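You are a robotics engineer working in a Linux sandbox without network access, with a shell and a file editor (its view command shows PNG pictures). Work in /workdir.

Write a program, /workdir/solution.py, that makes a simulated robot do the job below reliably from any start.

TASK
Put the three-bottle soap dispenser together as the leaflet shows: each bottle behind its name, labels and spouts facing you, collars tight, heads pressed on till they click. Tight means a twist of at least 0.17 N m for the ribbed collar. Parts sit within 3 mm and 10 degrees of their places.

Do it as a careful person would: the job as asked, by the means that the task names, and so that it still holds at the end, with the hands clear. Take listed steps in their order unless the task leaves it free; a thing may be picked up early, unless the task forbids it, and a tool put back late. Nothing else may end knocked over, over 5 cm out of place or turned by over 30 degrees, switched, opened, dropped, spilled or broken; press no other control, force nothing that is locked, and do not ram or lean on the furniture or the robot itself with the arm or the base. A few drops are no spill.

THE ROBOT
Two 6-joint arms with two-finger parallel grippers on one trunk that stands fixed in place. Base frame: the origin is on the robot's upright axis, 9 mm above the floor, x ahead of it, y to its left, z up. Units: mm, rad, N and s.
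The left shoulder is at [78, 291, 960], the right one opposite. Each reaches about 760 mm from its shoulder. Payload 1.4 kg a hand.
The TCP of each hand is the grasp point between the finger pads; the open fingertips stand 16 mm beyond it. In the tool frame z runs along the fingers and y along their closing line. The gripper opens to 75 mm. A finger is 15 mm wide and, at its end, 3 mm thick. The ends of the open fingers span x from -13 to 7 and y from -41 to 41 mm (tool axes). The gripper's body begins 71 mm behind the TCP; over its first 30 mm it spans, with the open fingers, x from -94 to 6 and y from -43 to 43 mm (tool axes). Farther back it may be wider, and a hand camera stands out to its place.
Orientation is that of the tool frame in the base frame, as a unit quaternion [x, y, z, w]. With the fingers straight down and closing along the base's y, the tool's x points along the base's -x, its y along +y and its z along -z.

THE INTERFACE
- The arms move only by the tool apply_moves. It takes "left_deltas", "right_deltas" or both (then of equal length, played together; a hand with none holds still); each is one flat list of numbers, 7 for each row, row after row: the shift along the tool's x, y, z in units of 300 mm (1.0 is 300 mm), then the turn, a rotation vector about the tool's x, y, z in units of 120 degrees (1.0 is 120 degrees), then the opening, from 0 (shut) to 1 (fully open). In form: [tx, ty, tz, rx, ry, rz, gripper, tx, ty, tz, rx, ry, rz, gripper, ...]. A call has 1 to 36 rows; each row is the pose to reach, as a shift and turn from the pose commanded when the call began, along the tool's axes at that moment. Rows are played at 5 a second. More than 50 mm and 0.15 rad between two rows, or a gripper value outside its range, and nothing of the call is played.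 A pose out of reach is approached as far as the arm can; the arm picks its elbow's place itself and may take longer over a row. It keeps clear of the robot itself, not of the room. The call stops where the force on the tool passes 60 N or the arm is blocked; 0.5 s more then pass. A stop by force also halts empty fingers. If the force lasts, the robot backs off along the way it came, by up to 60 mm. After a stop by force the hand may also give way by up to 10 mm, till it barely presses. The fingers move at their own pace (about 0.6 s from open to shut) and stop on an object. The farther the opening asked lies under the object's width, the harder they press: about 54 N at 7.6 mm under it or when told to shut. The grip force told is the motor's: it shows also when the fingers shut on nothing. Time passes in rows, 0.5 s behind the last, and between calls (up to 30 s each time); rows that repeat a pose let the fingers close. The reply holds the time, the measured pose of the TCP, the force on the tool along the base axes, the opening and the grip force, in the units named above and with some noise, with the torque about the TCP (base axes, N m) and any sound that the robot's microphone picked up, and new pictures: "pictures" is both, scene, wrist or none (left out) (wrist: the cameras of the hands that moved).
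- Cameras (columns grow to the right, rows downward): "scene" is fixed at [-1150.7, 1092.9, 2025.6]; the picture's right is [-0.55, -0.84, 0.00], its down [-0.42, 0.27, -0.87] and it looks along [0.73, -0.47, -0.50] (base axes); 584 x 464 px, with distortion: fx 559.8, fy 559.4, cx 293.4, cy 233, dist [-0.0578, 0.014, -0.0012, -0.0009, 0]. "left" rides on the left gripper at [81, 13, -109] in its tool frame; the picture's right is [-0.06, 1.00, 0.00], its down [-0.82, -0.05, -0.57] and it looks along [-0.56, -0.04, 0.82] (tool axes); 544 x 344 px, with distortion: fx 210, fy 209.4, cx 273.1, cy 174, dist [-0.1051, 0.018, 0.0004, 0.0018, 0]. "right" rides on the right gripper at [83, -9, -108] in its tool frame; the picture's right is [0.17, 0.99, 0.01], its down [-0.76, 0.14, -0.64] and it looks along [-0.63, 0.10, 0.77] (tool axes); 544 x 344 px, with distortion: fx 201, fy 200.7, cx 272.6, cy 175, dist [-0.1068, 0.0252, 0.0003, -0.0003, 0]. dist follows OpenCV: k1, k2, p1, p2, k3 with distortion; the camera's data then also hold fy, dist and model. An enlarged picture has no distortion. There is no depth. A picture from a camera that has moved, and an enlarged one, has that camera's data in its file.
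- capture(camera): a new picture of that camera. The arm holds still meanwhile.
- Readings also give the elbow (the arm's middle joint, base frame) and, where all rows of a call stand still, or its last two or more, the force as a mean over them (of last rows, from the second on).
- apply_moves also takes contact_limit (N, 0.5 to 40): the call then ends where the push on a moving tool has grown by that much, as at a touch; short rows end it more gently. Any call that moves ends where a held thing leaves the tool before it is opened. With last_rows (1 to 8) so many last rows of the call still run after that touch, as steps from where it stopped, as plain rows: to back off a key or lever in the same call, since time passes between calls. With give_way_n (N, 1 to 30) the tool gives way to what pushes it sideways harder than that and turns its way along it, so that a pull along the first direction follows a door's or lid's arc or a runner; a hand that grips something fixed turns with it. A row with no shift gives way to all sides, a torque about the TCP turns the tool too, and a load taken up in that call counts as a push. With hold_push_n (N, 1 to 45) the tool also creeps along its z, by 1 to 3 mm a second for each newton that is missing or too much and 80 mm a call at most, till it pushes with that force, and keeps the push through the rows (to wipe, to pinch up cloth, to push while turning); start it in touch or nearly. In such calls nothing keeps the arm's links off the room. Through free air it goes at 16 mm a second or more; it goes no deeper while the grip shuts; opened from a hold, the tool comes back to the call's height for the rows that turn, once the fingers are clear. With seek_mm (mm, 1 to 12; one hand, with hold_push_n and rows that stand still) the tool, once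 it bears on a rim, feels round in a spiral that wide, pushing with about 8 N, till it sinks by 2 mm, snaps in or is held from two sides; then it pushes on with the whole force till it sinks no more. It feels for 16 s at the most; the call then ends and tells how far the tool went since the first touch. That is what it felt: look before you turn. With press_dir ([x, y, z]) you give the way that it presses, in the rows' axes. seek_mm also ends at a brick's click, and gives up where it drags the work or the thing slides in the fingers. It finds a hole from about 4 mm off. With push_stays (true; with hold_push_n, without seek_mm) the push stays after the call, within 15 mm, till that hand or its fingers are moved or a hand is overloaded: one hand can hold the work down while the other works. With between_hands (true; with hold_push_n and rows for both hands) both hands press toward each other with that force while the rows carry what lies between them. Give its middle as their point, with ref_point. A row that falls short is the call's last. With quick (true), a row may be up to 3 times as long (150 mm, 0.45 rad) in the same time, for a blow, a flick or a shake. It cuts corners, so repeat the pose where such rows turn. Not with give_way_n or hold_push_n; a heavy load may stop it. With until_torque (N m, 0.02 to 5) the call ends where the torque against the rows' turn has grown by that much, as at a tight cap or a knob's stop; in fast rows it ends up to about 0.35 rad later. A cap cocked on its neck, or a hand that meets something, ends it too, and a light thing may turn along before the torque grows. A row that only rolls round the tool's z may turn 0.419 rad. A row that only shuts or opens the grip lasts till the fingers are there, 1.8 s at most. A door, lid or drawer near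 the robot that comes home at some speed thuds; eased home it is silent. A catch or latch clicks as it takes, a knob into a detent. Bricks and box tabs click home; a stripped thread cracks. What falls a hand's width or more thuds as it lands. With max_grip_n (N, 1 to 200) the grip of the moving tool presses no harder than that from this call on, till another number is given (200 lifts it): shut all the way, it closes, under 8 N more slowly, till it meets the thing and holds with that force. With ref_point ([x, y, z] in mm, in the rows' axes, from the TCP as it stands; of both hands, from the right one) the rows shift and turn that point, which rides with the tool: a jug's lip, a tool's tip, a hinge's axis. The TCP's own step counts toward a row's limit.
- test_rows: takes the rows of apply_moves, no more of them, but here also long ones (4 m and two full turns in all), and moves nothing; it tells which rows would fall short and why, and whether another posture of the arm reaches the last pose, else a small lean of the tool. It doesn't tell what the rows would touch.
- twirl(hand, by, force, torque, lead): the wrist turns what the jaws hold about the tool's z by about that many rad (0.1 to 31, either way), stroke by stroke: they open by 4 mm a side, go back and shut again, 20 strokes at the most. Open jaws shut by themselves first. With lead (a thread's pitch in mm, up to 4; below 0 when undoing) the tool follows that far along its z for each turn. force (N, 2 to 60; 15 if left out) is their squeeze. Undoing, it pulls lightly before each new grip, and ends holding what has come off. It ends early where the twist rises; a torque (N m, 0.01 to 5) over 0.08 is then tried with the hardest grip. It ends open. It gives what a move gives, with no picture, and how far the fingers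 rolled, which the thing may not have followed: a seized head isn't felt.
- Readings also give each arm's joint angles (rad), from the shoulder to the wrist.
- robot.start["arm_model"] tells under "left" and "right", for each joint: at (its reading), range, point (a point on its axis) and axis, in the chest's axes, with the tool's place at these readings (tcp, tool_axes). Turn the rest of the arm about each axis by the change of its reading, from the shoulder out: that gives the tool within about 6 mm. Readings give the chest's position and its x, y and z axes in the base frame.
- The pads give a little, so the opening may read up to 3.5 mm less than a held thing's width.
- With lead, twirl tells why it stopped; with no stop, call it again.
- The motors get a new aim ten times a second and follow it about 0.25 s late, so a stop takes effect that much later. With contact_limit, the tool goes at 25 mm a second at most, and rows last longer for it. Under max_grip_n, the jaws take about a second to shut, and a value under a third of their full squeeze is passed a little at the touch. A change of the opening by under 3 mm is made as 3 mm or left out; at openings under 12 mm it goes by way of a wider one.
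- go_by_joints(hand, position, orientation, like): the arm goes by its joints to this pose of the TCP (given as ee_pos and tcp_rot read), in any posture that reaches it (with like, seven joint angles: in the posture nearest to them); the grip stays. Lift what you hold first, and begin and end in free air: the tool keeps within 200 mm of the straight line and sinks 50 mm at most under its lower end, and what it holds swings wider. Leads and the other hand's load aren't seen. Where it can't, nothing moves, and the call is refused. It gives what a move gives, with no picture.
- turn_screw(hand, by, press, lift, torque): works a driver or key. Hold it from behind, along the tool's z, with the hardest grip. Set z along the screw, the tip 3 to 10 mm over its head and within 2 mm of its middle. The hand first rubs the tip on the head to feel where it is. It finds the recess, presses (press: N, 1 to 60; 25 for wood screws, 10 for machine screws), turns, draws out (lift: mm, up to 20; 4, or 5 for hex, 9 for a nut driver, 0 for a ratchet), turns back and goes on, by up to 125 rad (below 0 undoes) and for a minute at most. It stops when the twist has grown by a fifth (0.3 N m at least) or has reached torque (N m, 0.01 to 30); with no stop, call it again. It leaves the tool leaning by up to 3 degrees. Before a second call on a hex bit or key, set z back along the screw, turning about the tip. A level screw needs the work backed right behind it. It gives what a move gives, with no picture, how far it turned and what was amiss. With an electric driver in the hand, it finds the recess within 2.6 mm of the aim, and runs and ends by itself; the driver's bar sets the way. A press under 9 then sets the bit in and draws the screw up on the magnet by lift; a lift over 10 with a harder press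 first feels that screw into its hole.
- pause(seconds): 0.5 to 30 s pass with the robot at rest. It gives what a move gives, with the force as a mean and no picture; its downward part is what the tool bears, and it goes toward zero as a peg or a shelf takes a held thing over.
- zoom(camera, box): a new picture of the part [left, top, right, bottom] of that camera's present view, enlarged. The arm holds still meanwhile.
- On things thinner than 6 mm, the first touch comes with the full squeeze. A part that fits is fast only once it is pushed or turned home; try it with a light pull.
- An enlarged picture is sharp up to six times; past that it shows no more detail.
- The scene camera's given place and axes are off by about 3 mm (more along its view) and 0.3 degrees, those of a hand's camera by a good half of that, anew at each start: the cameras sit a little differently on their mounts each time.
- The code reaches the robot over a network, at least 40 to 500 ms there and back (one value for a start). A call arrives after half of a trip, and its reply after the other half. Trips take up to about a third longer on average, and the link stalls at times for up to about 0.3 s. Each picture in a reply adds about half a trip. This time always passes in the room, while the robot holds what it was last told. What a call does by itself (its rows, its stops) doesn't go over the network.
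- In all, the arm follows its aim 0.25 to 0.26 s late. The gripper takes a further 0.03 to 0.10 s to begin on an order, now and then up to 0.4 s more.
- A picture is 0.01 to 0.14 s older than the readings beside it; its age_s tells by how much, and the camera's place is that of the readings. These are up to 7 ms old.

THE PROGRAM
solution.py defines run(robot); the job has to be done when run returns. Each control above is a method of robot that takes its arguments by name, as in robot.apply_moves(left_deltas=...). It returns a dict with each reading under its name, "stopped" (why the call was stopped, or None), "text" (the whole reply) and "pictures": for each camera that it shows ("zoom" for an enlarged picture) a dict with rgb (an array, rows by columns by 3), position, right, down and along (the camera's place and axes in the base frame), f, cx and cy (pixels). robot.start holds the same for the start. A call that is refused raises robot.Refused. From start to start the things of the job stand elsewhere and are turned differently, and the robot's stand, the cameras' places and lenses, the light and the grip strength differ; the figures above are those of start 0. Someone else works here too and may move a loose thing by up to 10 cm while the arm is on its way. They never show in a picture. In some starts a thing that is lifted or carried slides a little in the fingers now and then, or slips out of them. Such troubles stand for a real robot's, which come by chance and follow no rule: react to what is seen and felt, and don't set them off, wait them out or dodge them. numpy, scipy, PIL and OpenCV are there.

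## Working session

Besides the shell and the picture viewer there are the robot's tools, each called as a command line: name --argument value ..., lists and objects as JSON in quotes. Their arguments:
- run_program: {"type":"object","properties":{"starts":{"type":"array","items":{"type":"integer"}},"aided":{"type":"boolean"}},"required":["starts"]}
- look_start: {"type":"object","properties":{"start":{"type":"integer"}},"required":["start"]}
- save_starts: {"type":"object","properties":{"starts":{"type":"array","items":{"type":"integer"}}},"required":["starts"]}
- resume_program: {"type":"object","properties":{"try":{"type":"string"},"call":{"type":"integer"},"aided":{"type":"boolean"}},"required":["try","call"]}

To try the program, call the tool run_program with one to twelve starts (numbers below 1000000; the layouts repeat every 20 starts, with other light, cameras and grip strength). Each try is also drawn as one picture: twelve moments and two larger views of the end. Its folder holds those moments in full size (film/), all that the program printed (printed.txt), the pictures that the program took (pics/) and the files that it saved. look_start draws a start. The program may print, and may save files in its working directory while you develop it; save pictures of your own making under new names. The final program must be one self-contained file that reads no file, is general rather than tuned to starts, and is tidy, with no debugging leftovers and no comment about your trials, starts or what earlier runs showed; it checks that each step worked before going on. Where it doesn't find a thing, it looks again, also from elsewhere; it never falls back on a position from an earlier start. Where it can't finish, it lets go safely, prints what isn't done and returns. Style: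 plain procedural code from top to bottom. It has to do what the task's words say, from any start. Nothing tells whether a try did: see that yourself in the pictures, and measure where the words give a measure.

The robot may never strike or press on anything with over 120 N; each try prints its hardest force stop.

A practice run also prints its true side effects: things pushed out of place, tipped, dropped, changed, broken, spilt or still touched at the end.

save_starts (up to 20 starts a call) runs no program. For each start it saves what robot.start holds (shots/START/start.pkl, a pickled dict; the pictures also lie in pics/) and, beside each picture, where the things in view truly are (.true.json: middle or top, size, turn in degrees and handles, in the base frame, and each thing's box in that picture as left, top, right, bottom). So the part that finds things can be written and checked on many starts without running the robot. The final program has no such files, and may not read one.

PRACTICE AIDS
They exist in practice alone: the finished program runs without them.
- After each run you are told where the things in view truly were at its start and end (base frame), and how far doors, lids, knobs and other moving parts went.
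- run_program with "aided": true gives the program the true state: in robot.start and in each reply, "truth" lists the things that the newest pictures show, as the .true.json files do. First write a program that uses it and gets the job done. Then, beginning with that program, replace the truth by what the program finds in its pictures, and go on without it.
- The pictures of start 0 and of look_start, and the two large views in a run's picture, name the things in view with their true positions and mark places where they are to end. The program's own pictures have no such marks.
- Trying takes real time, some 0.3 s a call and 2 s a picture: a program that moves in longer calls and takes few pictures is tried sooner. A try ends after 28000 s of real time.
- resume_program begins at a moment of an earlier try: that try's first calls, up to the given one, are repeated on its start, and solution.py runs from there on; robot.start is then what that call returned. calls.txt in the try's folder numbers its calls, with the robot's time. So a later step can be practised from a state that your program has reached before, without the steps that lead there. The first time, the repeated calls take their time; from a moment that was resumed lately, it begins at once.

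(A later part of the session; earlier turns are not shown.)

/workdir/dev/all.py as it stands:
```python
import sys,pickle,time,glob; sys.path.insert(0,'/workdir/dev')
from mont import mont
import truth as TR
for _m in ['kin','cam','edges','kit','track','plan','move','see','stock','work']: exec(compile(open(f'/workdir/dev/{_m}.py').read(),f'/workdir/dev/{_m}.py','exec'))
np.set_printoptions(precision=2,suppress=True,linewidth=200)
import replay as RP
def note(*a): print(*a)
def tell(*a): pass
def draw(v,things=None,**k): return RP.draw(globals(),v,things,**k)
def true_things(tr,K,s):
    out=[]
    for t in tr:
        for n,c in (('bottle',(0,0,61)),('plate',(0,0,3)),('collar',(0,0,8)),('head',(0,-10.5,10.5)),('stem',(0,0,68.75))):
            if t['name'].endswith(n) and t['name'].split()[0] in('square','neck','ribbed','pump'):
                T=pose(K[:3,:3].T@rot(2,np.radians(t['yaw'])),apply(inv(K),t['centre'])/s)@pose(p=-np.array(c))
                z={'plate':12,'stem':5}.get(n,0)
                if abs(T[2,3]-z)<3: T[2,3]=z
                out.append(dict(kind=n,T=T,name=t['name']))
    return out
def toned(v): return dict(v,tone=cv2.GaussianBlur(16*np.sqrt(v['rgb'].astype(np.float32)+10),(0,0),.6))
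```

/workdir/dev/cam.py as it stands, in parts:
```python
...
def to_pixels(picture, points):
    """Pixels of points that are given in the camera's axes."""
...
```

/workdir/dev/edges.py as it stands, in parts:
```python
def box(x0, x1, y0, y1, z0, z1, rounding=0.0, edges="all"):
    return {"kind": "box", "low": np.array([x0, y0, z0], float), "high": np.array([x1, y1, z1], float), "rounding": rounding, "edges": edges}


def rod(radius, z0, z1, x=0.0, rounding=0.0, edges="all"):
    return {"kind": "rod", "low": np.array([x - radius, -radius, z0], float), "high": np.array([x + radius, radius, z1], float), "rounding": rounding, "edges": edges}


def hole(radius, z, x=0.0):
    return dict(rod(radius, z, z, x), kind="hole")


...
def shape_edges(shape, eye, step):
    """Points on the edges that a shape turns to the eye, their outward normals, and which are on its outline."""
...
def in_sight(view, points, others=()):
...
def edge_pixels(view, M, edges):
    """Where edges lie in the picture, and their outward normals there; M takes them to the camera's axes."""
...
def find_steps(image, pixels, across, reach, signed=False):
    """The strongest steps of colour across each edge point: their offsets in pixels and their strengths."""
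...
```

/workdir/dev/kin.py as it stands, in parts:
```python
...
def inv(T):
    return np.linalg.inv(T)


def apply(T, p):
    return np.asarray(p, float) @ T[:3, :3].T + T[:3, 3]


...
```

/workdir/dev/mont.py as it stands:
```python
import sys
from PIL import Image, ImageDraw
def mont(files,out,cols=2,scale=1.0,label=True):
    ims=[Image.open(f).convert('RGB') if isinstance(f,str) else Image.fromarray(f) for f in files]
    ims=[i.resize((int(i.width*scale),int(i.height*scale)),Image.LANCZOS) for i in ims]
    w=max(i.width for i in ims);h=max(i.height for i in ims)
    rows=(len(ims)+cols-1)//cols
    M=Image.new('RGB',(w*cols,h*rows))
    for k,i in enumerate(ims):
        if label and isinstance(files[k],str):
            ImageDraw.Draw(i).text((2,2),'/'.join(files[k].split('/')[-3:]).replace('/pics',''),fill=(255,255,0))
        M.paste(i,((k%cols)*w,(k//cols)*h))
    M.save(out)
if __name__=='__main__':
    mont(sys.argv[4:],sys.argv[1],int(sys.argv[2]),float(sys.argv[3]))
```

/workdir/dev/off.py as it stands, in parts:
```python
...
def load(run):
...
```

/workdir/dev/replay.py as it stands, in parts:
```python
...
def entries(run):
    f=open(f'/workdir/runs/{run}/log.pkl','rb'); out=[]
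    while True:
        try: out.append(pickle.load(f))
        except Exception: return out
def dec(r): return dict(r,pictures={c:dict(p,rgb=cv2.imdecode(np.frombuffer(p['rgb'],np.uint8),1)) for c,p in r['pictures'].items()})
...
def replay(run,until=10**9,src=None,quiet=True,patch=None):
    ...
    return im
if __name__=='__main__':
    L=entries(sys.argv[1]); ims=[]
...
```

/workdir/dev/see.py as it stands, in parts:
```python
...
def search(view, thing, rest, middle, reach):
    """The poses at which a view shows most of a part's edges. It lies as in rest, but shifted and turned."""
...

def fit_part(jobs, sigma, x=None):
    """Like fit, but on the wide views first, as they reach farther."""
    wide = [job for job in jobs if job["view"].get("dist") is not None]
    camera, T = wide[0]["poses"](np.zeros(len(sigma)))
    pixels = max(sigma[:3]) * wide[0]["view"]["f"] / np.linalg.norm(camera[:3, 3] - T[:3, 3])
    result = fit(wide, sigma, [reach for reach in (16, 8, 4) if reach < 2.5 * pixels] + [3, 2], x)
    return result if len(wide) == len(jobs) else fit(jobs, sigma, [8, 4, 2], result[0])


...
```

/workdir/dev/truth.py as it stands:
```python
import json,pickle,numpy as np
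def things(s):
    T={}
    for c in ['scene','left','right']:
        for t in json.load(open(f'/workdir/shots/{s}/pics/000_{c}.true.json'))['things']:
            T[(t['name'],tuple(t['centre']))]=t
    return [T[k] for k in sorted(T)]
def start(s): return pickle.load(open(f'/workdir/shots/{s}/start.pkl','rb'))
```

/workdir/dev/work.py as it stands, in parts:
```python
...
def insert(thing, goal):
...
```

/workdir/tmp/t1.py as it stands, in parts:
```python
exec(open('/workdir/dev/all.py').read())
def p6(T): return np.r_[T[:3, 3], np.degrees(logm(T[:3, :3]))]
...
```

```bash
cd /workdir && for s in 1 3 4 5 7 9 10 13 15 17 19; do echo "== $s"; grep -h "rests at\|TEXT" runs/013_start$s/notes.txt | cut -c1-150;  grep PRESS runs/013_start$s/notes.txt | tail -1 | cut -c1-150; done
```

```text
== 1
[102 215s 39c 8.6m] rests at [299.62 109.61 139.79  -0.01  -0.16   0.03]
[110 225s 40c 9.3m] TEXT apply_moves ['heard: snap']
[114 234s 40c 9.8m] TEXT apply_moves ['stopped in row 8 (right hand): the arm was blocked; the commanded pose is now the measured one']
[113 231s 40c 9.7m] PRESS 36 [ -0.81  -8.26 -26.21  -3.31   0.22  -0.02] [ 0.  -0.1 29.2] 23.4
== 3
[81 198s 46c 6.9m] rests at [299.91 108.85 135.38  -0.31  -0.06   0.04]
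[87 205s 47c 7.4m] TEXT apply_moves ['heard: snap']
[92 218s 47c 8.2m] TEXT apply_moves ['stopped in row 8 (right hand): the arm was blocked; the commanded pose is now the measured one']
[91 215s 47c 8.1m] PRESS 30 [ -0.26  -7.66 -23.59  -2.91  -0.31   0.17] [-2.4 -1.3 24.3] 23.1
== 4
[77 178s 38c 6.6m] rests at [299.68 110.26 135.36  -0.01   0.09   0.18]
[83 186s 39c 7.0m] TEXT apply_moves ['heard: snap']
[89 200s 39c 7.9m] TEXT apply_moves ['stopped in row 8 (right hand): the arm was blocked; the commanded pose is now the measured one']
[88 197s 39c 7.7m] PRESS 36 [  0.38  -9.38 -17.82  -3.18  -0.51   0.34] [-2.  -1.9 32.6] 23.5
== 5
[90 214s 45c 6.9m] TEXT apply_moves ['heard: snap']
[90 214s 45c 6.9m] rests at [299.11 108.42 131.47  -0.51   0.24   0.06]
[100 232s 46c 8.1m] TEXT apply_moves ['stopped in row 8 (left hand): the arm was blocked; the commanded pose is now the measured one']
[99 229s 46c 7.9m] PRESS 25 [ -3.79  -5.85 -17.72  -2.08   1.88   0.15] [-5.1  2.2 22.4] 24.1
== 7
[94 194s 41c 6.9m] rests at [299.24 108.11 136.91  -0.3   -0.13  -0.11]
[102 204s 42c 7.6m] TEXT apply_moves ['heard: snap']
[104 209s 42c 7.9m] TEXT apply_moves ['stopped in row 8 (right hand): the arm was blocked; the commanded pose is now the measured one']
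[103 206s 42c 7.7m] PRESS 25 [ -0.42  -5.82 -18.03  -2.26  -0.45   0.09] [-0.2  0.1 21.7] 23.2
== 9
[74 184s 60c 7.2m] TEXT apply_moves ['heard: snap']
[74 184s 60c 7.2m] rests at [347.24 110.42 131.07  -0.53   0.49  -0.06]
[85 204s 63c 8.5m] TEXT apply_moves ['stopped in row 8 (left hand): the arm was blocked; the commanded pose is now the measured one']
[84 201s 63c 8.3m] PRESS 30 [ -5.31  -4.6  -18.3   -2.03   1.98  -0.18] [ 0.  -1.  26.7] 24.1
== 10
[80 196s 64c 7.4m] rests at [299.15 109.33 135.61  -0.14  -0.13  -0.05]
[86 203s 65c 7.8m] TEXT apply_moves ['heard: snap']
[92 217s 65c 8.8m] TEXT apply_moves ['stopped in row 8 (right hand): the arm was blocked; the commanded pose is now the measured one']
[91 214s 65c 8.6m] PRESS 36 [  1.09  -6.15 -23.13  -2.88  -0.58   0.04] [ 4.   1.3 32. ] 23.2
== 13
[75 170s 43c 6.9m] rests at [299.02 109.11 139.32  -0.13   0.     0.15]
[85 185s 44c 7.9m] TEXT apply_moves ['heard: snap', 'stopped in row 8 (right hand): the arm was blocked; the commanded pose is now the measured one']
[84 183s 44c 7.7m] PRESS 25 [  0.19  -6.73 -17.07  -2.23  -0.33   0.2 ] [ 3.7  1.7 23.9] 24.3
== 15
[83 184s 63c 6.6m] rests at [300.11 110.85 139.25  -0.13   0.12  -0.22]
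[92 196s 64c 7.5m] TEXT apply_moves ['heard: snap']
[96 206s 64c 8.2m] TEXT apply_moves ['stopped in row 8 (right hand): the arm was blocked; the commanded pose is now the measured one']
[95 203s 64c 8.0m] PRESS 42 [  2.52  -8.27 -23.89  -3.21  -0.88   0.02] [-3.3 -1.8 34.8] 22.9
== 17
[62 147s 32c 5.7m] rests at [347.73 109.88 133.51   0.19  -0.01   0.09]
[68 154s 33c 6.2m] TEXT apply_moves ['heard: snap']
[73 166s 33c 7.0m] TEXT apply_moves ['stopped in row 8 (left hand): the arm was blocked; the commanded pose is now the measured one']
[72 163s 33c 6.8m] PRESS 30 [ -4.18  -6.31 -22.38  -2.28   2.11  -0.19] [ 2.8 -1.1 26.2] 24.4
== 19
[86 195s 46c 7.9m] rests at [300.14 109.03 135.22  -0.36  -0.23  -0.04]
[92 201s 47c 8.2m] TEXT apply_moves ['heard: snap']
[97 212s 47c 9.0m] TEXT apply_moves ['stopped in row 8 (right hand): the arm was blocked; the commanded pose is now the measured one']
[96 210s 47c 8.9m] PRESS 30 [  1.21  -8.   -16.06  -2.64  -0.4   -0.05] [-0.9 -1.2 26.5] 24.4
```

```bash
cd /workdir && for s in 1 2 3 4 5 7 9 10 13 15 17 19; do f=runs/013_start$s/notes.txt; echo "== $s inspects $(sed '/missing/q' $f | grep -c inspect) / $(grep -c inspect $f) unplaced $(grep inspect $f | grep -c False) $(grep missing $f) $(grep -o 'tags \[[^]]*\]' $f) $(grep -c 'TIGHT' $f)"; grep candidate $f | awk '{k=$6; sub(/.*quality /,""); printf "%s %s/%s ", substr(k,1,1),$1,$2} END{print ""}'; grep -h "again head\|grip \[" $f | cut -d']' -f2- | cut -c1-140; done
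```

```text
== 1 inspects 10 / 15 unplaced 0 [41 78s 31c 3.4m] missing ['stem'] tags [ 0.26  0.09 -0.15] 0
b 0.89/0.90 b 0.88/0.92 b 0.81/0.81 p 0.73/0.78 s 0.66/0.75 s 0.53/0.72 s 0.42/0.36 s 0.41/0.31 c 0.54/0.78 c 0.54/0.82 c 0.53/0.87 h 0.67/0.78 h 0.61/0.63 h 0.52/0.70 s 0.35/0.25 s 0.37/0.25 
   again head [-1.4  -0.43 -0.02  0.   -0.    0.07] quality 0.85
   again head [ 0.33 -0.    0.01  0.   -0.    0.06] quality 0.88
   grip [-0.33  0.79  0.39  0.83  0.16  1.95] cam [ 0.11 -0.18  0.41  0.2  -0.01 -0.04] [[31, 44], [125, 148], [0, 1], [13, 13]] 1 True
   grip [-0.25  0.01  0.13  0.3  -0.02 -1.31] cam [ 0.23 -0.31  0.56  0.26 -0.   -0.1 ] [[32, 45], [209, 235], [3, 3], [37, 38]] 1 True
   grip [ 0.18 -0.02 -0.1   0.13 -0.   -0.04] cam [ 0.14 -0.21  0.19  0.   -0.01 -0.08] [[31, 45], [201, 224], [3, 3], [38, 40]] 1 True
   grip [ 0.01 -0.03  0.07  0.11 -0.05 -0.16] cam [ 0.05 -0.08  0.19  0.09 -0.   -0.01] [[31, 45], [147, 174], [4, 4], [40, 41]] 1 True
== 2 inspects 10 / 15 unplaced 0 [39 82s 36c 3.0m] missing ['stem'] tags [ 0.3   0.07 -0.16] 0
b 0.79/0.88 b 0.71/0.86 b 0.68/0.86 p 0.74/0.83 s 0.71/0.81 s 0.57/0.73 c 0.75/0.78 c 0.75/0.73 c 0.74/0.73 h 0.69/0.80 h 0.48/0.32 h 0.67/0.86 h 0.62/0.85 s 0.35/0.31 
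   again head [-0.49 -0.16  0.03 -0.   -0.   -0.55] quality 0.83
   again head [-1.25  1.74  0.03 -0.   -0.   -3.4 ] quality 0.44
   grip [-3.68 -1.02  0.98  0.07 -0.37  2.46] cam [ 0.11 -0.31  0.21  0.13  0.05 -0.06] [[36, 50], [115, 143], [6, 8], [35, 57]] 1 True
   grip [-1.21 -0.07  0.39 -0.17  0.39  0.35] cam [ 0.01  0.04  0.12  0.12  0.04 -0.  ] [[45, 50], [132, 166], [6, 9], [70, 73]] 1 True
== 3 inspects 10 / 17 unplaced 0 [40 95s 39c 4.1m] missing ['stem'] tags [ 0.41  0.11 -0.11] 0
b 0.92/0.94 b 0.88/0.94 b 0.81/0.89 p 0.75/0.85 h 0.37/0.14 s 0.70/0.81 s 0.66/0.79 c 0.79/0.78 c 0.76/0.72 c 0.76/0.73 h 0.68/0.83 h 0.57/0.77 h 0.37/0.18 s 0.39/0.35 h 0.69/0.80 
   again head [-0.91  0.32  0.01 -0.   -0.   -0.19] quality 0.84
   again head [-0.41  0.12  0.09  0.   -0.   -0.12] quality 0.66
   grip [-1.21 -0.1   0.57  0.03  0.21  0.4 ] cam [ 0.02 -0.1   0.15  0.13  0.03 -0.03] [[31, 35], [117, 137], [1, 1], [31, 33]] 1 True
   grip [-0.14 -0.    0.03  0.15 -0.47 -0.95] cam [0.01 0.05 0.03 0.07 0.03 0.01] [[26, 35], [166, 195], [3, 6], [51, 53]] 1 True
== 4 inspects 10 / 14 unplaced 0 [44 89s 32c 3.8m] missing ['stem'] tags [ 0.25  0.03 -0.18] 0
b 0.85/0.90 b 0.83/0.93 b 0.81/0.75 p 0.70/0.91 s 0.40/0.28 s 0.67/0.79 s 0.66/0.77 s 0.41/0.39 c 0.79/0.78 c 0.79/0.78 c 0.65/0.72 h 0.66/0.80 h 0.65/0.86 h 0.62/0.84 s 0.40/0.34 s 0.36/0.22 s 0.41/0.34 s 0.38/0.24 s 0.36/0.35 
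   again head [-1.38 -0.64  0.03 -0.    0.    0.09] quality 0.86
   again head [-0.69 -0.27  0.08 -0.   -0.    0.62] quality 0.79
   grip [-2.01  0.2   0.5  -0.14 -0.18 -0.09] cam [ 0.09 -0.12  0.08  0.06 -0.04 -0.07] [[29, 37], [113, 127], [0, 1], [23, 33]] 1 True
   grip [-0.87 -0.03  0.37 -0.    0.2  -0.24] cam [ 0.27 -0.39  0.09 -0.07 -0.   -0.26] [[34, 37], [160, 175], [4, 4], [36, 44]] 1 True
== 5 inspects 10 / 13 unplaced 1 [42 89s 36c 3.2m] missing ['stem'] tags [ 0.39  0.13 -0.05] 0
s 0.55/0.76 s 0.52/0.76 s 0.37/0.39 c 0.78/0.69 c 0.78/0.71 c 0.78/0.85 h 0.69/0.83 h 0.59/0.61 h 0.49/0.64 b 0.89/0.92 b 0.85/0.91 p 0.47/0.59 b 0.37/0.27 b 0.80/0.82 s 0.45/0.30 s 0.40/0.32 s 0.47/0.45 s 0.38/0.17 
   again head [ 0.12 -0.4   0.    0.   -0.   -6.3 ] quality 0.70
   again head [-0.07 -0.02  0.01 -0.   -0.   -2.34] quality 0.72
   grip [ 0.17  1.01  1.35  0.41  0.04 -2.12] cam [ 0.03  0.07  0.06  0.01 -0.09  0.06] [[21, 34], [95, 132], [1, 1], [2, 14]] 1 True
   again head [-3.3   0.33  0.03 -0.   -0.    1.17] quality 0.87
   again head [0.05 0.02 0.08 0.   0.   1.18] quality 0.60
   grip [-2.27 -0.89  1.47 -0.24  0.47 -2.4 ] cam [ 0.09  0.11 -0.01 -0.1   0.06 -0.08] [[20, 39], [83, 121], [5, 6], [61, 64]] 5 True
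   grip [-0.36 -0.22  0.07  0.2  -0.76 -5.86] cam [ 0.02  0.08 -0.07 -0.16  0.1  -0.13] [[25, 39], [148, 177], [5, 6], [68, 68]] 1 True
== 7 inspects 10 / 15 unplaced 0 [39 77s 31c 3.5m] missing ['stem'] tags [ 0.45  0.15 -0.06] 0
b 0.90/0.93 b 0.85/0.93 b 0.57/0.82 p 0.74/0.92 s 0.68/0.81 s 0.60/0.77 c 0.79/0.76 c 0.76/0.82 c 0.71/0.73 h 0.66/0.78 h 0.65/0.80 h 0.62/0.82 s 0.39/0.38 s 0.36/0.36 
   again head [-0.2  -0.01 -0.02  0.   -0.   -0.26] quality 0.86
   again head [-0.07 -0.09 -0.03  0.   -0.   -0.02] quality 0.88
   grip [ 0.54 -0.75  0.67 -0.07 -0.31 -2.54] cam [ 0.31  0.1   0.33 -0.01  0.02 -0.04] [[21, 32], [105, 133], [2, 2], [22, 41]] 1 True
   again head [ 1.19  1.1   0.01  0.   -0.   -0.84] quality 0.84
   again head [ 0.04 -0.15  0.05  0.   -0.   -0.19] quality 0.78
   grip [-0.99  0.9   0.25 -0.02  0.29  0.58] cam [ 0.05 -0.08  0.08  0.07  0.02 -0.03] [[41, 43], [120, 143], [0, 1], [27, 27]] 1 True
   grip [ 0.06  0.05 -0.08  0.11 -0.16 -0.77] cam [ 0.02  0.04  0.07  0.1   0.03 -0.02] [[37, 43], [171, 206], [1, 2], [33, 34]] 1 True
== 9 inspects 10 / 12 unplaced 0 [47 107s 53c 4.9m] missing [] tags [ 0.33  0.13 -0.03] 0
b 0.86/0.91 b 0.80/0.85 b 0.74/0.77 p 0.78/0.86 h 0.35/0.19 s 0.61/0.77 c 0.48/0.74 c 0.38/0.80 c 0.38/0.72 h 0.57/0.42 h 0.56/0.79 h 0.50/0.76 h 0.38/0.18 h 0.37/0.24 s 0.64/0.76 s 0.50/0.73 h 0.50/0.31 h 0.39/0.28 h 0.39/0.21 h 0.35/0.15 h 0.38/0.18 h 0.37/0.21 h 0.64/0.83 
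   again head [ 0.47 -1.32  0.02 -0.   -0.    0.54] quality 0.86
   again head [ 0.2  -0.29  0.1  -0.    0.   -0.49] quality 0.82
   grip [-1.87 -1.    0.17 -0.67 -0.64 -2.13] cam [-0.04 -0.01  0.05  0.04 -0.08  0.01] [[22, 38], [107, 136], [4, 6], [55, 58]] 1 True
   grip [-0.66 -0.06  0.26  0.04  0.2  -0.53] cam [-0.04 -0.08  0.01  0.12 -0.06  0.08] [[31, 41], [163, 187], [4, 7], [76, 80]] 1 True
== 10 inspects 10 / 15 unplaced 0 [45 107s 58c 4.8m] missing ['stem'] tags [ 0.27  0.02 -0.21] 0
b 0.89/0.92 b 0.84/0.90 b 0.78/0.88 p 0.76/0.91 h 0.38/0.17 s 0.59/0.75 s 0.53/0.76 c 0.73/0.82 c 0.70/0.81 c 0.68/0.86 h 0.79/0.86 h 0.65/0.81 s 0.36/0.22 h 0.47/0.42 h 0.44/0.34 h 0.41/0.30 h 0.46/0.15 h 0.42/0.29 h 0.35/0.10 h 0.67/0.80 
   again head [-0.47 -0.7  -0.04  0.   -0.   -0.31] quality 0.81
   again head [-0.16 -0.18 -0.03  0.   -0.    0.07] quality 0.86
   grip [ 0.29 -0.17 -0.34 -0.21 -0.26 -0.48] cam [ 0.04 -0.15  0.08  0.07 -0.03 -0.05] [[26, 30], [99, 118], [2, 2], [32, 33]] 1 True
   grip [-0.37  0.01  0.18 -0.01  0.16 -0.26] cam [ 0.07 -0.15  0.25  0.19 -0.07 -0.02] [[28, 30], [138, 168], [3, 4], [43, 47]] 1 True
== 13 inspects 10 / 14 unplaced 0 [39 85s 37c 3.9m] missing ['stem'] tags [ 0.24  0.06 -0.11] 0
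b 0.83/0.89 b 0.81/0.89 b 0.62/0.79 p 0.74/0.90 s 0.53/0.75 s 0.48/0.73 c 0.66/0.77 c 0.59/0.70 c 0.53/0.78 h 0.68/0.79 h 0.65/0.83 h 0.49/0.16 h 0.62/0.84 s 0.37/0.30 
   again head [ 0.    0.11  0.06 -0.   -0.   -0.08] quality 0.83
   again head [-0.06 -0.68  0.13 -0.    0.   -0.22] quality 0.81
   grip [-1.77  0.77  0.21  0.27  0.54  0.39] cam [ 0.2  -0.48  0.56  0.41  0.07 -0.14] [[27, 45], [101, 130], [4, 5], [38, 44]] 1 True
   grip [-0.36  0.44  0.18  0.53 -0.68  0.02] cam [ 0.15 -0.07  0.43  0.47  0.08 -0.15] [[26, 45], [123, 161], [4, 5], [44, 48]] 1 True
== 15 inspects 10 / 16 unplaced 0 [45 96s 56c 4.5m] missing ['stem'] tags [ 0.33  0.11 -0.07] 0
b 0.84/0.91 b 0.81/0.91 b 0.80/0.86 p 0.75/0.89 s 0.63/0.72 s 0.35/0.26 c 0.55/0.77 c 0.51/0.84 c 0.47/0.82 h 0.67/0.81 h 0.39/0.26 h 0.39/0.22 h 0.71/0.83 h 0.50/0.43 s 0.65/0.76 s 0.36/0.33 s 0.36/0.31 h 0.46/0.18 h 0.36/0.32 h 0.37/0.29 h 0.67/0.85 
   again head [-0.97 -1.29 -0.03  0.   -0.   -0.52] quality 0.76
   again head [-0.49  0.14 -0.01 -0.   -0.    0.06] quality 0.86
   grip [ 0.38 -0.15  0.32  0.03  0.38 -0.79] cam [ 0.16 -0.29  0.52  0.26 -0.1  -0.06] [[32, 40], [103, 132], [0, 0], [17, 22]] 1 True
   grip [-0.93 -0.01  0.68  0.08 -0.2  -0.16] cam [ 0.14 -0.2   0.16  0.09 -0.05 -0.13] [[27, 44], [113, 146], [4, 4], [39, 48]] 1 True
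== 17 inspects 6 / 9 unplaced 0 [31 64s 24c 2.5m] missing [] tags [ 0.28  0.05 -0.19] 0
b 0.86/0.92 b 0.86/0.92 b 0.52/0.82 p 0.77/0.87 s 0.71/0.81 s 0.38/0.32 c 0.77/0.73 c 0.76/0.82 c 0.52/0.86 h 0.67/0.80 h 0.65/0.84 h 0.53/0.22 h 0.51/0.64 s 0.68/0.80 s 0.72/0.79 
   again head [ 1.3  -0.71  0.01 -0.   -0.    0.08] quality 0.82
   again head [ 0.26  0.05  0.06  0.   -0.   -0.1 ] quality 0.83
   grip [-0.33 -0.02 -0.09 -0.13 -0.83  0.4 ] cam [ 0.27  0.11 -0.33 -0.28  0.06 -0.11] [[40, 48], [117, 141], [13, 34], [103, 155]] 1 True
   grip [-0.19  0.02  0.07  0.26 -0.13  0.49] cam [ 0.41  0.12 -0.16 -0.1   0.02 -0.19] [[37, 46], [166, 201], [7, 8], [55, 75]] 1 True
== 19 inspects 10 / 16 unplaced 0 [37 85s 38c 4.0m] missing ['stem'] tags [ 0.14 -0.03 -0.21] 0
b 0.90/0.91 b 0.86/0.70 b 0.85/0.89 p 0.73/0.85 s 0.49/0.71 s 0.47/0.70 c 0.44/0.73 c 0.42/0.74 c 0.41/0.73 h 0.62/0.75 h 0.48/0.80 h 0.65/0.80 
   again head [-0.22  0.2   0.01 -0.   -0.   -0.2 ] quality 0.80
   again head [-0.47  0.44  0.   -0.   -0.   -0.31] quality 0.69
   grip [-1.45  0.95  1.24  0.08  0.55  1.56] cam [-0.   -0.02 -0.06 -0.09 -0.03  0.01] [[30, 34], [108, 128], [6, 6], [26, 56]] 1 True
   grip [-1.65 -0.03  0.74  0.12  0.04 -0.31] cam [ 0.2  -0.49 -0.27 -0.36 -0.09 -0.06] [[25, 33], [162, 200], [7, 9], [70, 72]] 1 True
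   grip [ 0.04 -0.03 -0.02  0.12 -0.02 -0.21] cam [ 0.14 -0.38  0.01 -0.05 -0.05 -0.09] [[22, 33], [152, 182], [7, 10], [67, 72]] 1 True
```

```bash
cd /workdir && rm -f tmp/a.png && python3 dev/replay.py 013_start2 12 29 39 57 58 60 61 67 69
```

```text
(no output)
```

View /workdir/tmp/a.png

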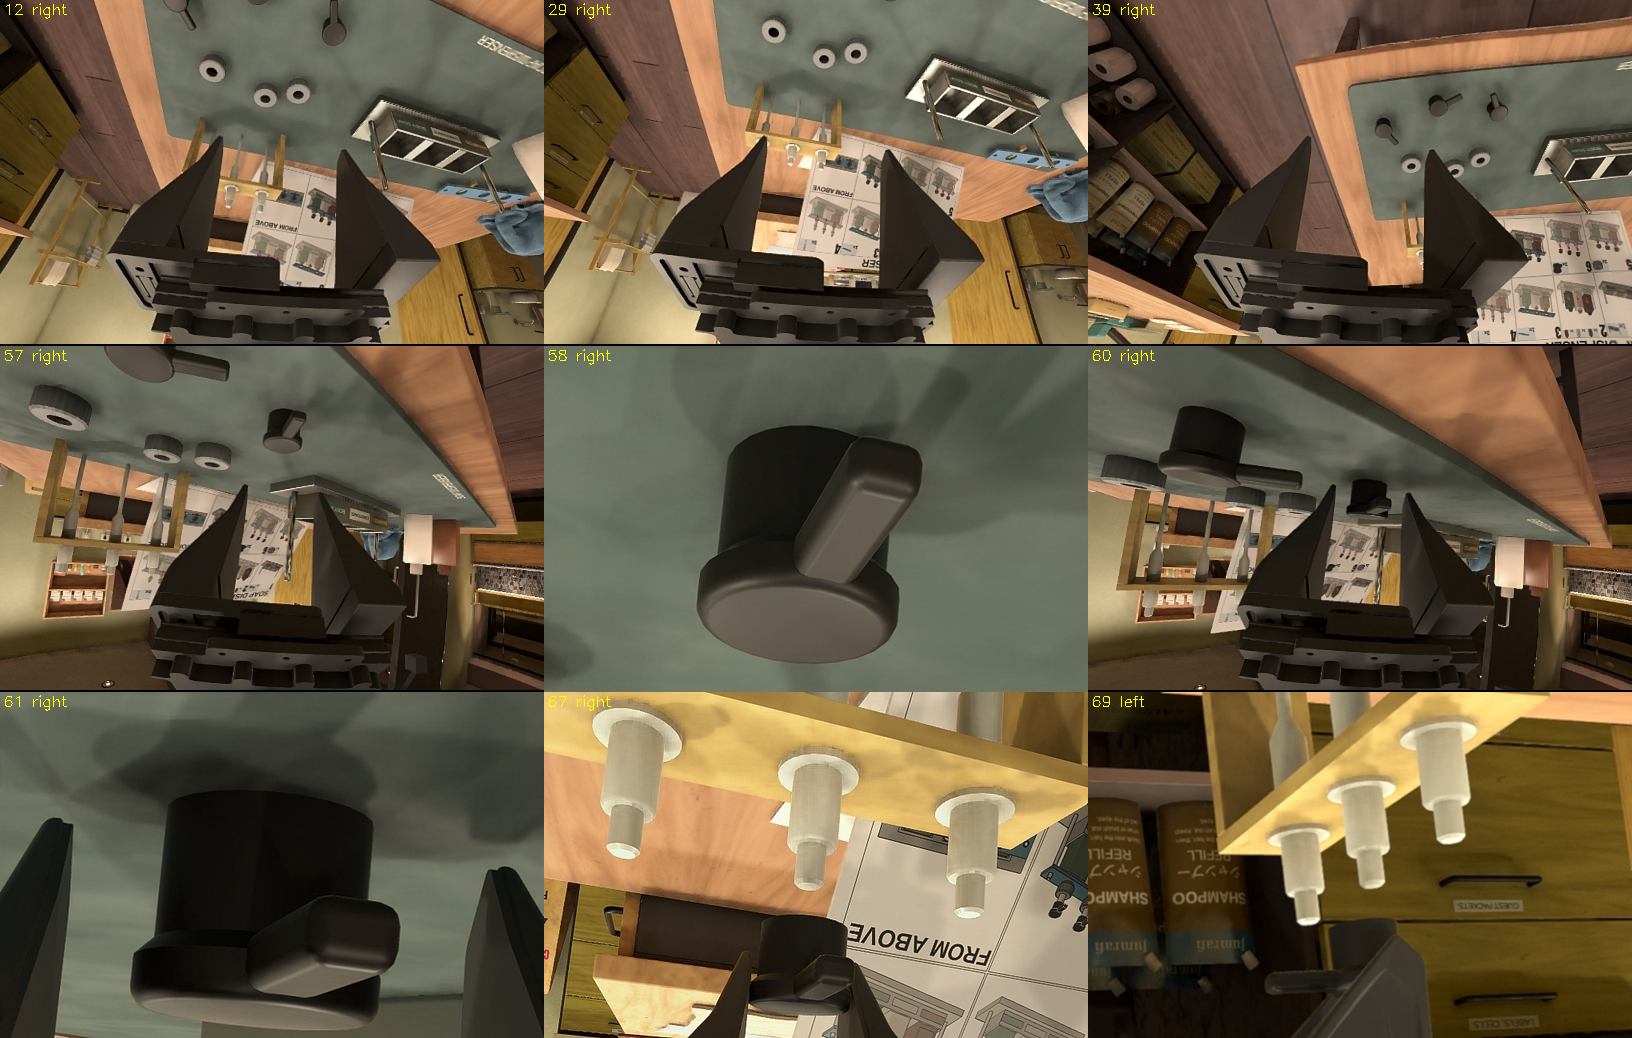

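```bash
cd /workdir && cat > dev/ba3.py <<'E'
# collect part fits (jobs frozen at their solution) from replays
import sys; sys.path.insert(0,'/workdir/dev')
from replay import *
from multiprocessing import Pool
def one(run):
    out=[]
    def patch(g):
        old=g['fit_part']
        def fit_part(jobs,sigma,x=None):
            r=old(jobs,sigma,x); who=[sys._getframe(k).f_code.co_name for k in (1,2)]
            if len(jobs)>1 and g['share'](r[2])>0.6:
                kind=[k for k,s in g['SHAPES'].items() if s is jobs[0]['shapes']][0]; sigma=np.array(sigma,float); J=[]
                for j in jobs:
                    if j['view'].get('dist') is None:
                        M=lambda x:g['inv'](j['poses'](x)[0])@j['poses'](x)[1]
                        J.append(dict(view={k:v for k,v in j['view'].items() if k!='tone'},others=j['others'],T=j['poses'](r[0])[1],M=M(r[0]),dM=[(M(r[0]+d)-M(r[0]))/1e-4 for d in np.eye(len(sigma))*1e-4]))
                out.append(dict(kind=kind,who=who,jobs=J,x=r[0],sigma=sigma,run=run,n=g['STATE']['robot'].n))
            return r
        g['fit_part']=fit_part
    try: replay(run,patch=patch)
    except Exception as e: pass
    pickle.dump(out,open(f'/workdir/tmp/fits_{run}.pkl','wb')); return len(out)
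if __name__=='__main__': print(Pool(2).map(one,sys.argv[1:]))
E
time OMP_NUM_THREADS=1 python3 dev/ba3.py $(cd runs; ls -d 013_*)
cat > dev/ba4.py <<'E'
exec(open('/workdir/dev/all.py').read())
def adjust(kind,make,p0,ps,pattern='013',only=None,its=3):
    F=[f for n in sorted(glob.glob(f'/workdir/tmp/fits_{pattern}*.pkl')) for f in pickle.load(open(n,'rb')) if f['kind']==kind and (only is None or only(f))]
    p=np.array(p0,float); n=len(p)
    for f in F:
        f['d']=0*f['x']; f['sigma']=f['sigma'].copy(); f['sigma'][2]=max(f['sigma'][2],.5); f['sigma'][3:5]=np.maximum(f['sigma'][3:5],.004)
        for j in f['jobs']: j['view']=toned(j['view'])
    for it in range(its):
        H=np.diag(1/np.array(ps,float)**2); b=H@(p0-p); res=[]
        for f in F:
            rows=[]
            for j in f['jobs']:
                v=j['view']; M=j['M']+np.tensordot(f['d'],j['dM'],1); eye=inv(M)[:3,3]; step=4*np.linalg.norm(M[:3,3])/v['f']
                E=lambda q:[np.concatenate(c) for c in zip(*[shape_edges(s,eye,step) for s in make(*q)])]
                e=E(p); ok=in_sight(v,apply(j['T'],e[0]),[(make(*p),j['T'])]+list(j['others']))
                if ok.sum()<5: continue
                e=[c[ok] for c in e]; u,a=edge_pixels(v,M,e)
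                try: Js=[((to_pixels(v,apply(M,E(p+d)[0][ok]))-u)*a).sum(1)/1e-5 for d in np.eye(n)*1e-5]
                except Exception: continue
                Jp=[((to_pixels(v,apply(M+1e-4*d,e[0]))-u)*a).sum(1)/1e-4 for d in j['dM']]
                pl,st=find_steps(v['tone'],u,a,4); k=(st/(1+(pl/2.5)**2)).argmax(1); i=np.arange(len(k)); r,st=pl[i,k],st[i,k]
                bl=np.hypot(.5,.12*v['f']/np.linalg.norm(M[:3,3])); w=st**2/(st**2+9)/(1+(r/(2*bl))**2)/(3*bl)**2
                rows.append((np.array(Js+Jp).T,r,w)); res+=list((r/bl)[st>2])
            if not rows: f['back']=None; continue
            J,r,w=(np.concatenate(c) for c in zip(*rows)); A=J.T@(J*w[:,None]); g=J.T@(w*r)
            A[n:,n:]+=np.diag(f['sigma']**-2); g[n:]-=(f['x']+f['d'])/f['sigma']**2; C=np.linalg.inv(A[n:,n:])
            H+=A[:n,:n]-A[:n,n:]@C@A[n:,:n]; b+=g[:n]-A[:n,n:]@C@g[n:]; f['back']=(C,g[n:],A[n:,:n])
        dp=np.linalg.solve(H,b); p=p+dp
        for f in F:
            if f['back']: C,g,B=f['back']; f['d']=f['d']+C@(g-B@dp)
        print(kind,len(F),'med res %.2f'%np.median(np.abs(res)),p)
    print('   +-',np.sqrt(np.diag(np.linalg.inv(H))))
    return p,F
E
cat > tmp/t2.py <<'E'
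exec(open('/workdir/dev/ba4.py').read())
mk=lambda R,z0,z1,ro,r,zb,w,L,s0,s1,so:[rod(R,z0,z1,rounding=ro),rod(r,zb,z0),box(-w,w,-L,-8,s0,s1,so)]
p,F=adjust('head',mk,[13,15,21,1.6,10.9,0,4,34,14.2,19.9,1.6],[1]*11,its=4)
ims=[]
for f in [f for f in F if f['who'][1]!='discover'][::7][:9]:
    j=f['jobs'][0]; M=j['M']+np.tensordot(f['d'],j['dM'],1); ims.append(draw(dict(j['view'],T=np.eye(4)),[(mk(*p),M)]))
mont(ims,'/workdir/tmp/a.png',3,1.0)
adjust('collar',lambda R,z0,z1,ro,h:[rod(R,z0,z1,rounding=ro),hole(h,z1)],[16.6,0,16,.8,7.3],[1,1,1,.01,1])
adjust('stem',lambda a,b,c,d,e,z1,z2,z3,z4:[rod(a,0,66,edges="outline"),rod(b,74,z1,edges="outline"),rod(c,z1,z2),rod(d,z2,z3,rounding=.8),rod(e,z3,z4,rounding=.8)],[2.5,6.55,10.9,6.75,3.95,105,107.1,127.2,138],[1]*9)
E
rm -f tmp/a.png; python3 tmp/t2.py
```

```text
[23, 21, 20, 22, 20, 23, 20, 23, 20, 25, 24, 19]
head 96 med res 0.53 [12.93 15.36 21.4   1.66 10.91  0.41  3.96 33.95 14.6  20.33  1.65]
head 96 med res 0.38 [12.91 15.47 21.52  1.71 10.91  0.53  3.95 33.94 14.7  20.5   1.69]
head 96 med res 0.37 [12.91 15.54 21.59  1.75 10.9   0.6   3.94 33.93 14.75 20.58  1.72]
head 96 med res 0.36 [12.91 15.58 21.62  1.77 10.9   0.63  3.94 33.93 14.77 20.63  1.75]
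   +- [0.01 0.12 0.12 0.06 0.01 0.12 0.02 0.04 0.12 0.12 0.08]
collar 36 med res 1.12 [16.53  0.73 16.92  0.81  7.27]
collar 36 med res 1.12 [16.51  0.59 16.98  0.81  7.27]
collar 36 med res 1.14 [16.5   0.47 17.02  0.81  7.26]
   +- [0.03 0.42 0.4  0.01 0.02]
stem 38 med res 0.63 [  2.51   6.47  10.96   6.79   3.96 105.4  107.28 127.25 138.1 ]
stem 38 med res 0.53 [  2.52   6.46  10.96   6.81   3.96 105.45 107.29 127.23 138.09]
stem 38 med res 0.55 [  2.52   6.46  10.96   6.81   3.97 105.47 107.29 127.22 138.09]
   +- [0.02 0.04 0.02 0.02 0.03 0.12 0.11 0.12 0.12]
real	5m13.561s
user	7m32.254s
sys	0m2.497s
```

View /workdir/tmp/a.png

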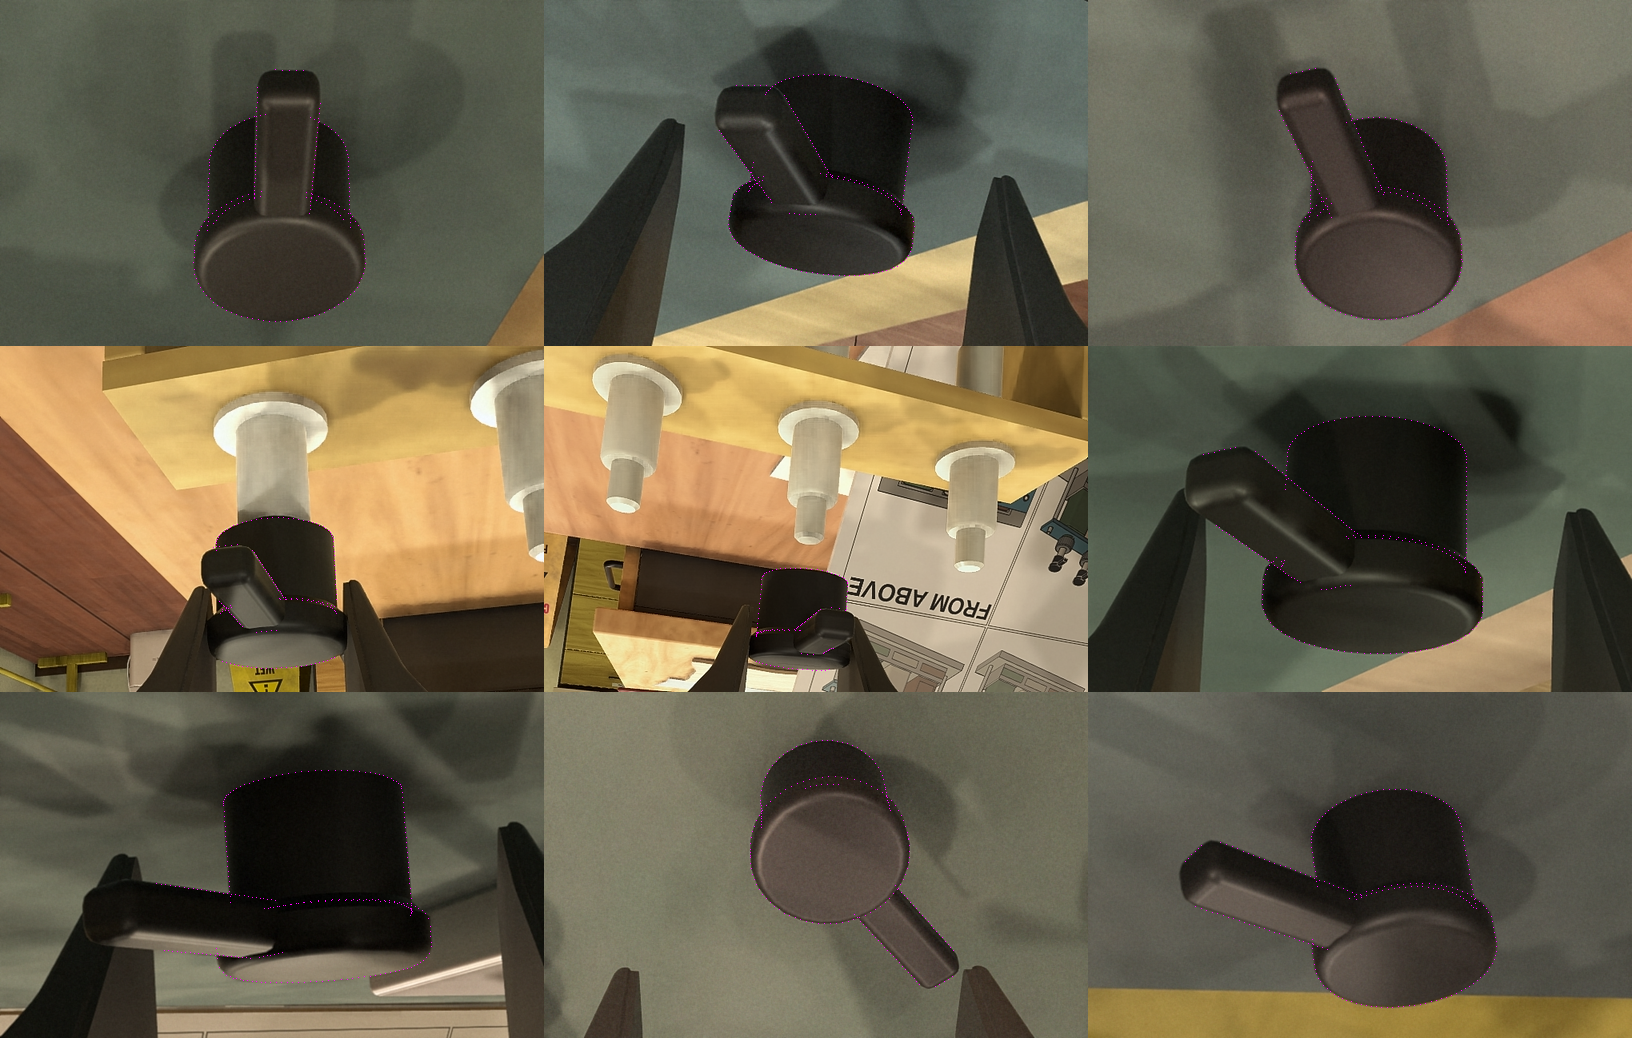

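```bash
cd /workdir && for s in 1 3 4 5 7 9 10 13 15 17 19; do echo -n "== $s "; grep -o "PLAN.*lean.........." runs/013_start$s/notes.txt | tr '\n' ' '; echo; python3 - <<E
import re,numpy as np
L=open('runs/013_start$s/notes.txt').read().splitlines()
st=[l for l in L if '] stem [' in l][0]; v=np.array(re.findall(r'stem \[([^\]]*)\]',st)[0].split(),float); c=v[:2]+135*np.radians([v[4],-v[3]])
print('   ',' '.join('%s(%.1f %.1f|%.1f)'%(m[1][0],*(np.array(m[2].split(),float)-[*c,143])) for l in L for m in [re.search(r'(down|felt) 143.0 \[([^\]]*)\]',l)] if m))
E
done; python3 - <<'E'
import sys; sys.path.insert(0,'/workdir/dev')
from replay import *
L=entries('013_start5'); t=0; last=None
for i,e in enumerate(L[:45]):
    t=e[2].get('time_s',t); s=[(x['centre'],x['tilt']) for x in e[2].get('truth') or [] if x['name']=='pump stem' and (x['tilt']>1)]
    if s and s!=last: print(i,t,s); last=s
E
rm -f tmp/a.png; grep inspect runs/013_start5/notes.txt | head -10 | cut -c1-100
```

```text
== 1 PLAN head right cost 1.76 lean 0.5 True  
    d(-0.0 2.5|-1.4) f(-1.0 0.5|-2.8) d(0.2 1.8|-2.2) f(0.5 0.3|-2.2) d(-0.5 6.6|-0.1) f(0.1 -0.9|-1.5) d(-0.3 5.2|-0.4) f(0.0 -0.3|-2.7) d(0.0 3.8|-0.3) f(0.3 -1.2|-0.7) d(-1.6 4.3|-0.9) f(-1.0 -0.2|-3.2)
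== 3 PLAN head right cost 1.99 lean 0.7 True  
    d(-1.3 6.4|0.7) f(-0.2 -2.7|-6.5)
== 4 PLAN head right cost 3.37 lean 0.6 True  
    d(-1.0 1.2|-2.5) f(1.4 -0.7|-6.9)
== 5 PLAN head left cost 5.61 lean 0.2 False PLAN head left cost 3.23 lean 0.8 True  
    d(2.0 2.6|-0.3) f(0.0 -1.9|-6.2)
== 7 PLAN head right cost 4.52 lean 0.1 False PLAN head right cost 2.33 lean 0.7 True  
    d(-0.9 1.3|-1.2) f(-0.1 -1.0|-4.1)
== 9 PLAN head left cost 3.26 lean 0.7 True  
    d(0.2 0.8|-2.2) f(-0.8 0.0|-8.4)
== 10 PLAN head right cost 2.38 lean 0.6 True  
    d(-1.9 5.4|-0.7) f(-0.5 -0.9|-6.1)
== 13 PLAN head right cost 3.74 lean 0.8 True  
    d(-0.2 2.5|-0.7) f(-0.5 -1.8|-3.0) d(-1.0 3.6|-1.6) f(0.7 -1.1|-3.2)
== 15 PLAN head right cost 2.16 lean 0.5 True  
    d(-0.4 1.5|-3.1)
== 17 PLAN head left cost 4.42 lean 0.7 True  
    d(0.8 1.3|-1.5) f(-0.5 -0.3|-8.0)
== 19 PLAN head right cost 2.15 lean 0.6 True  
    d(-0.6 4.9|-0.5) f(-0.7 -0.9|-0.8) d(-0.6 4.1|0.1) f(0.6 -1.8|-0.6) d(-0.3 1.5|-1.6) f(-0.9 -2.2|-5.9)
0 0.0 [([610.0, -31.0, 816.0], 6)]
[6 8s 4c 0.2m] inspect left [-280.    0.   40.] [-215.84 -156.63  287.26] False
[8 15s 5c 0.4m] inspect right [280.   0.  40.] [ 381.82 -272.54  322.22] True
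[19 36s 18c 1.1m] inspect left [-280.  -90.   40.] [-226.64 -197.65  314.55] True
[24 50s 25c 1.6m] inspect right [280. -90.  40.] [ 376.48 -256.84  271.5 ] True
[27 56s 28c 1.9m] inspect left [-280.   90.   40.] [-193.78 -118.69  307.57] True
[32 64s 30c 2.3m] inspect right [280.  90.  40.] [ 400.21 -200.72  287.57] True
[35 71s 31c 2.5m] inspect left [   0. -100.   40.] [ -30.79 -214.    316.59] True
[37 77s 33c 2.7m] inspect left [  0. 100.  40.] [-23.88 -91.97 268.71] True
[39 84s 34c 2.9m] inspect left [-420. -150.   40.] [-305.14 -237.46  302.89] True
[41 89s 35c 3.1m] inspect right [ 420. -150.   40.] [ 457.47 -288.96  303.84] True
```

```bash
cd /workdir && python3 - <<'E'
import sys; sys.path.insert(0,'/workdir/dev')
from replay import *
L=entries('013_start5')
print([x for x in L[8][2]['truth'] if x['name']=='pump stem'])
ims=[cv2.resize(list(dec(L[i][2])['pictures'].values())[0]['rgb'][y:y+172,130:402],None,fx=3,fy=3,interpolation=cv2.INTER_CUBIC) for i,y in ((8,60),(32,10))]
ims.append(cv2.resize(list(dec(L[6][2])['pictures'].values())[0]['rgb'],None,fx=1.5,fy=1.5))
mont(ims,'/workdir/tmp/a.png',2,1.0)
E
```

```text
[{'name': 'pump stem', 'centre': [611.0, 78.0, 817.0], 'size': [21.0, 21.0, 134.0], 'yaw': -160.0, 'tilt': 0, 'foot_top_z': [750.0, 884.0]}, {'name': 'pump stem', 'centre': [620.0, 32.0, 817.0], 'size': [21.0, 21.0, 134.0], 'yaw': 74.0, 'tilt': 0, 'foot_top_z': [750.0, 884.0]}, {'name': 'pump stem', 'centre': [610.0, -31.0, 816.0], 'size': [21.0, 21.0, 134.0], 'yaw': 70.0, 'tilt': 6, 'foot_top_z': [748.0, 884.0]}]
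```

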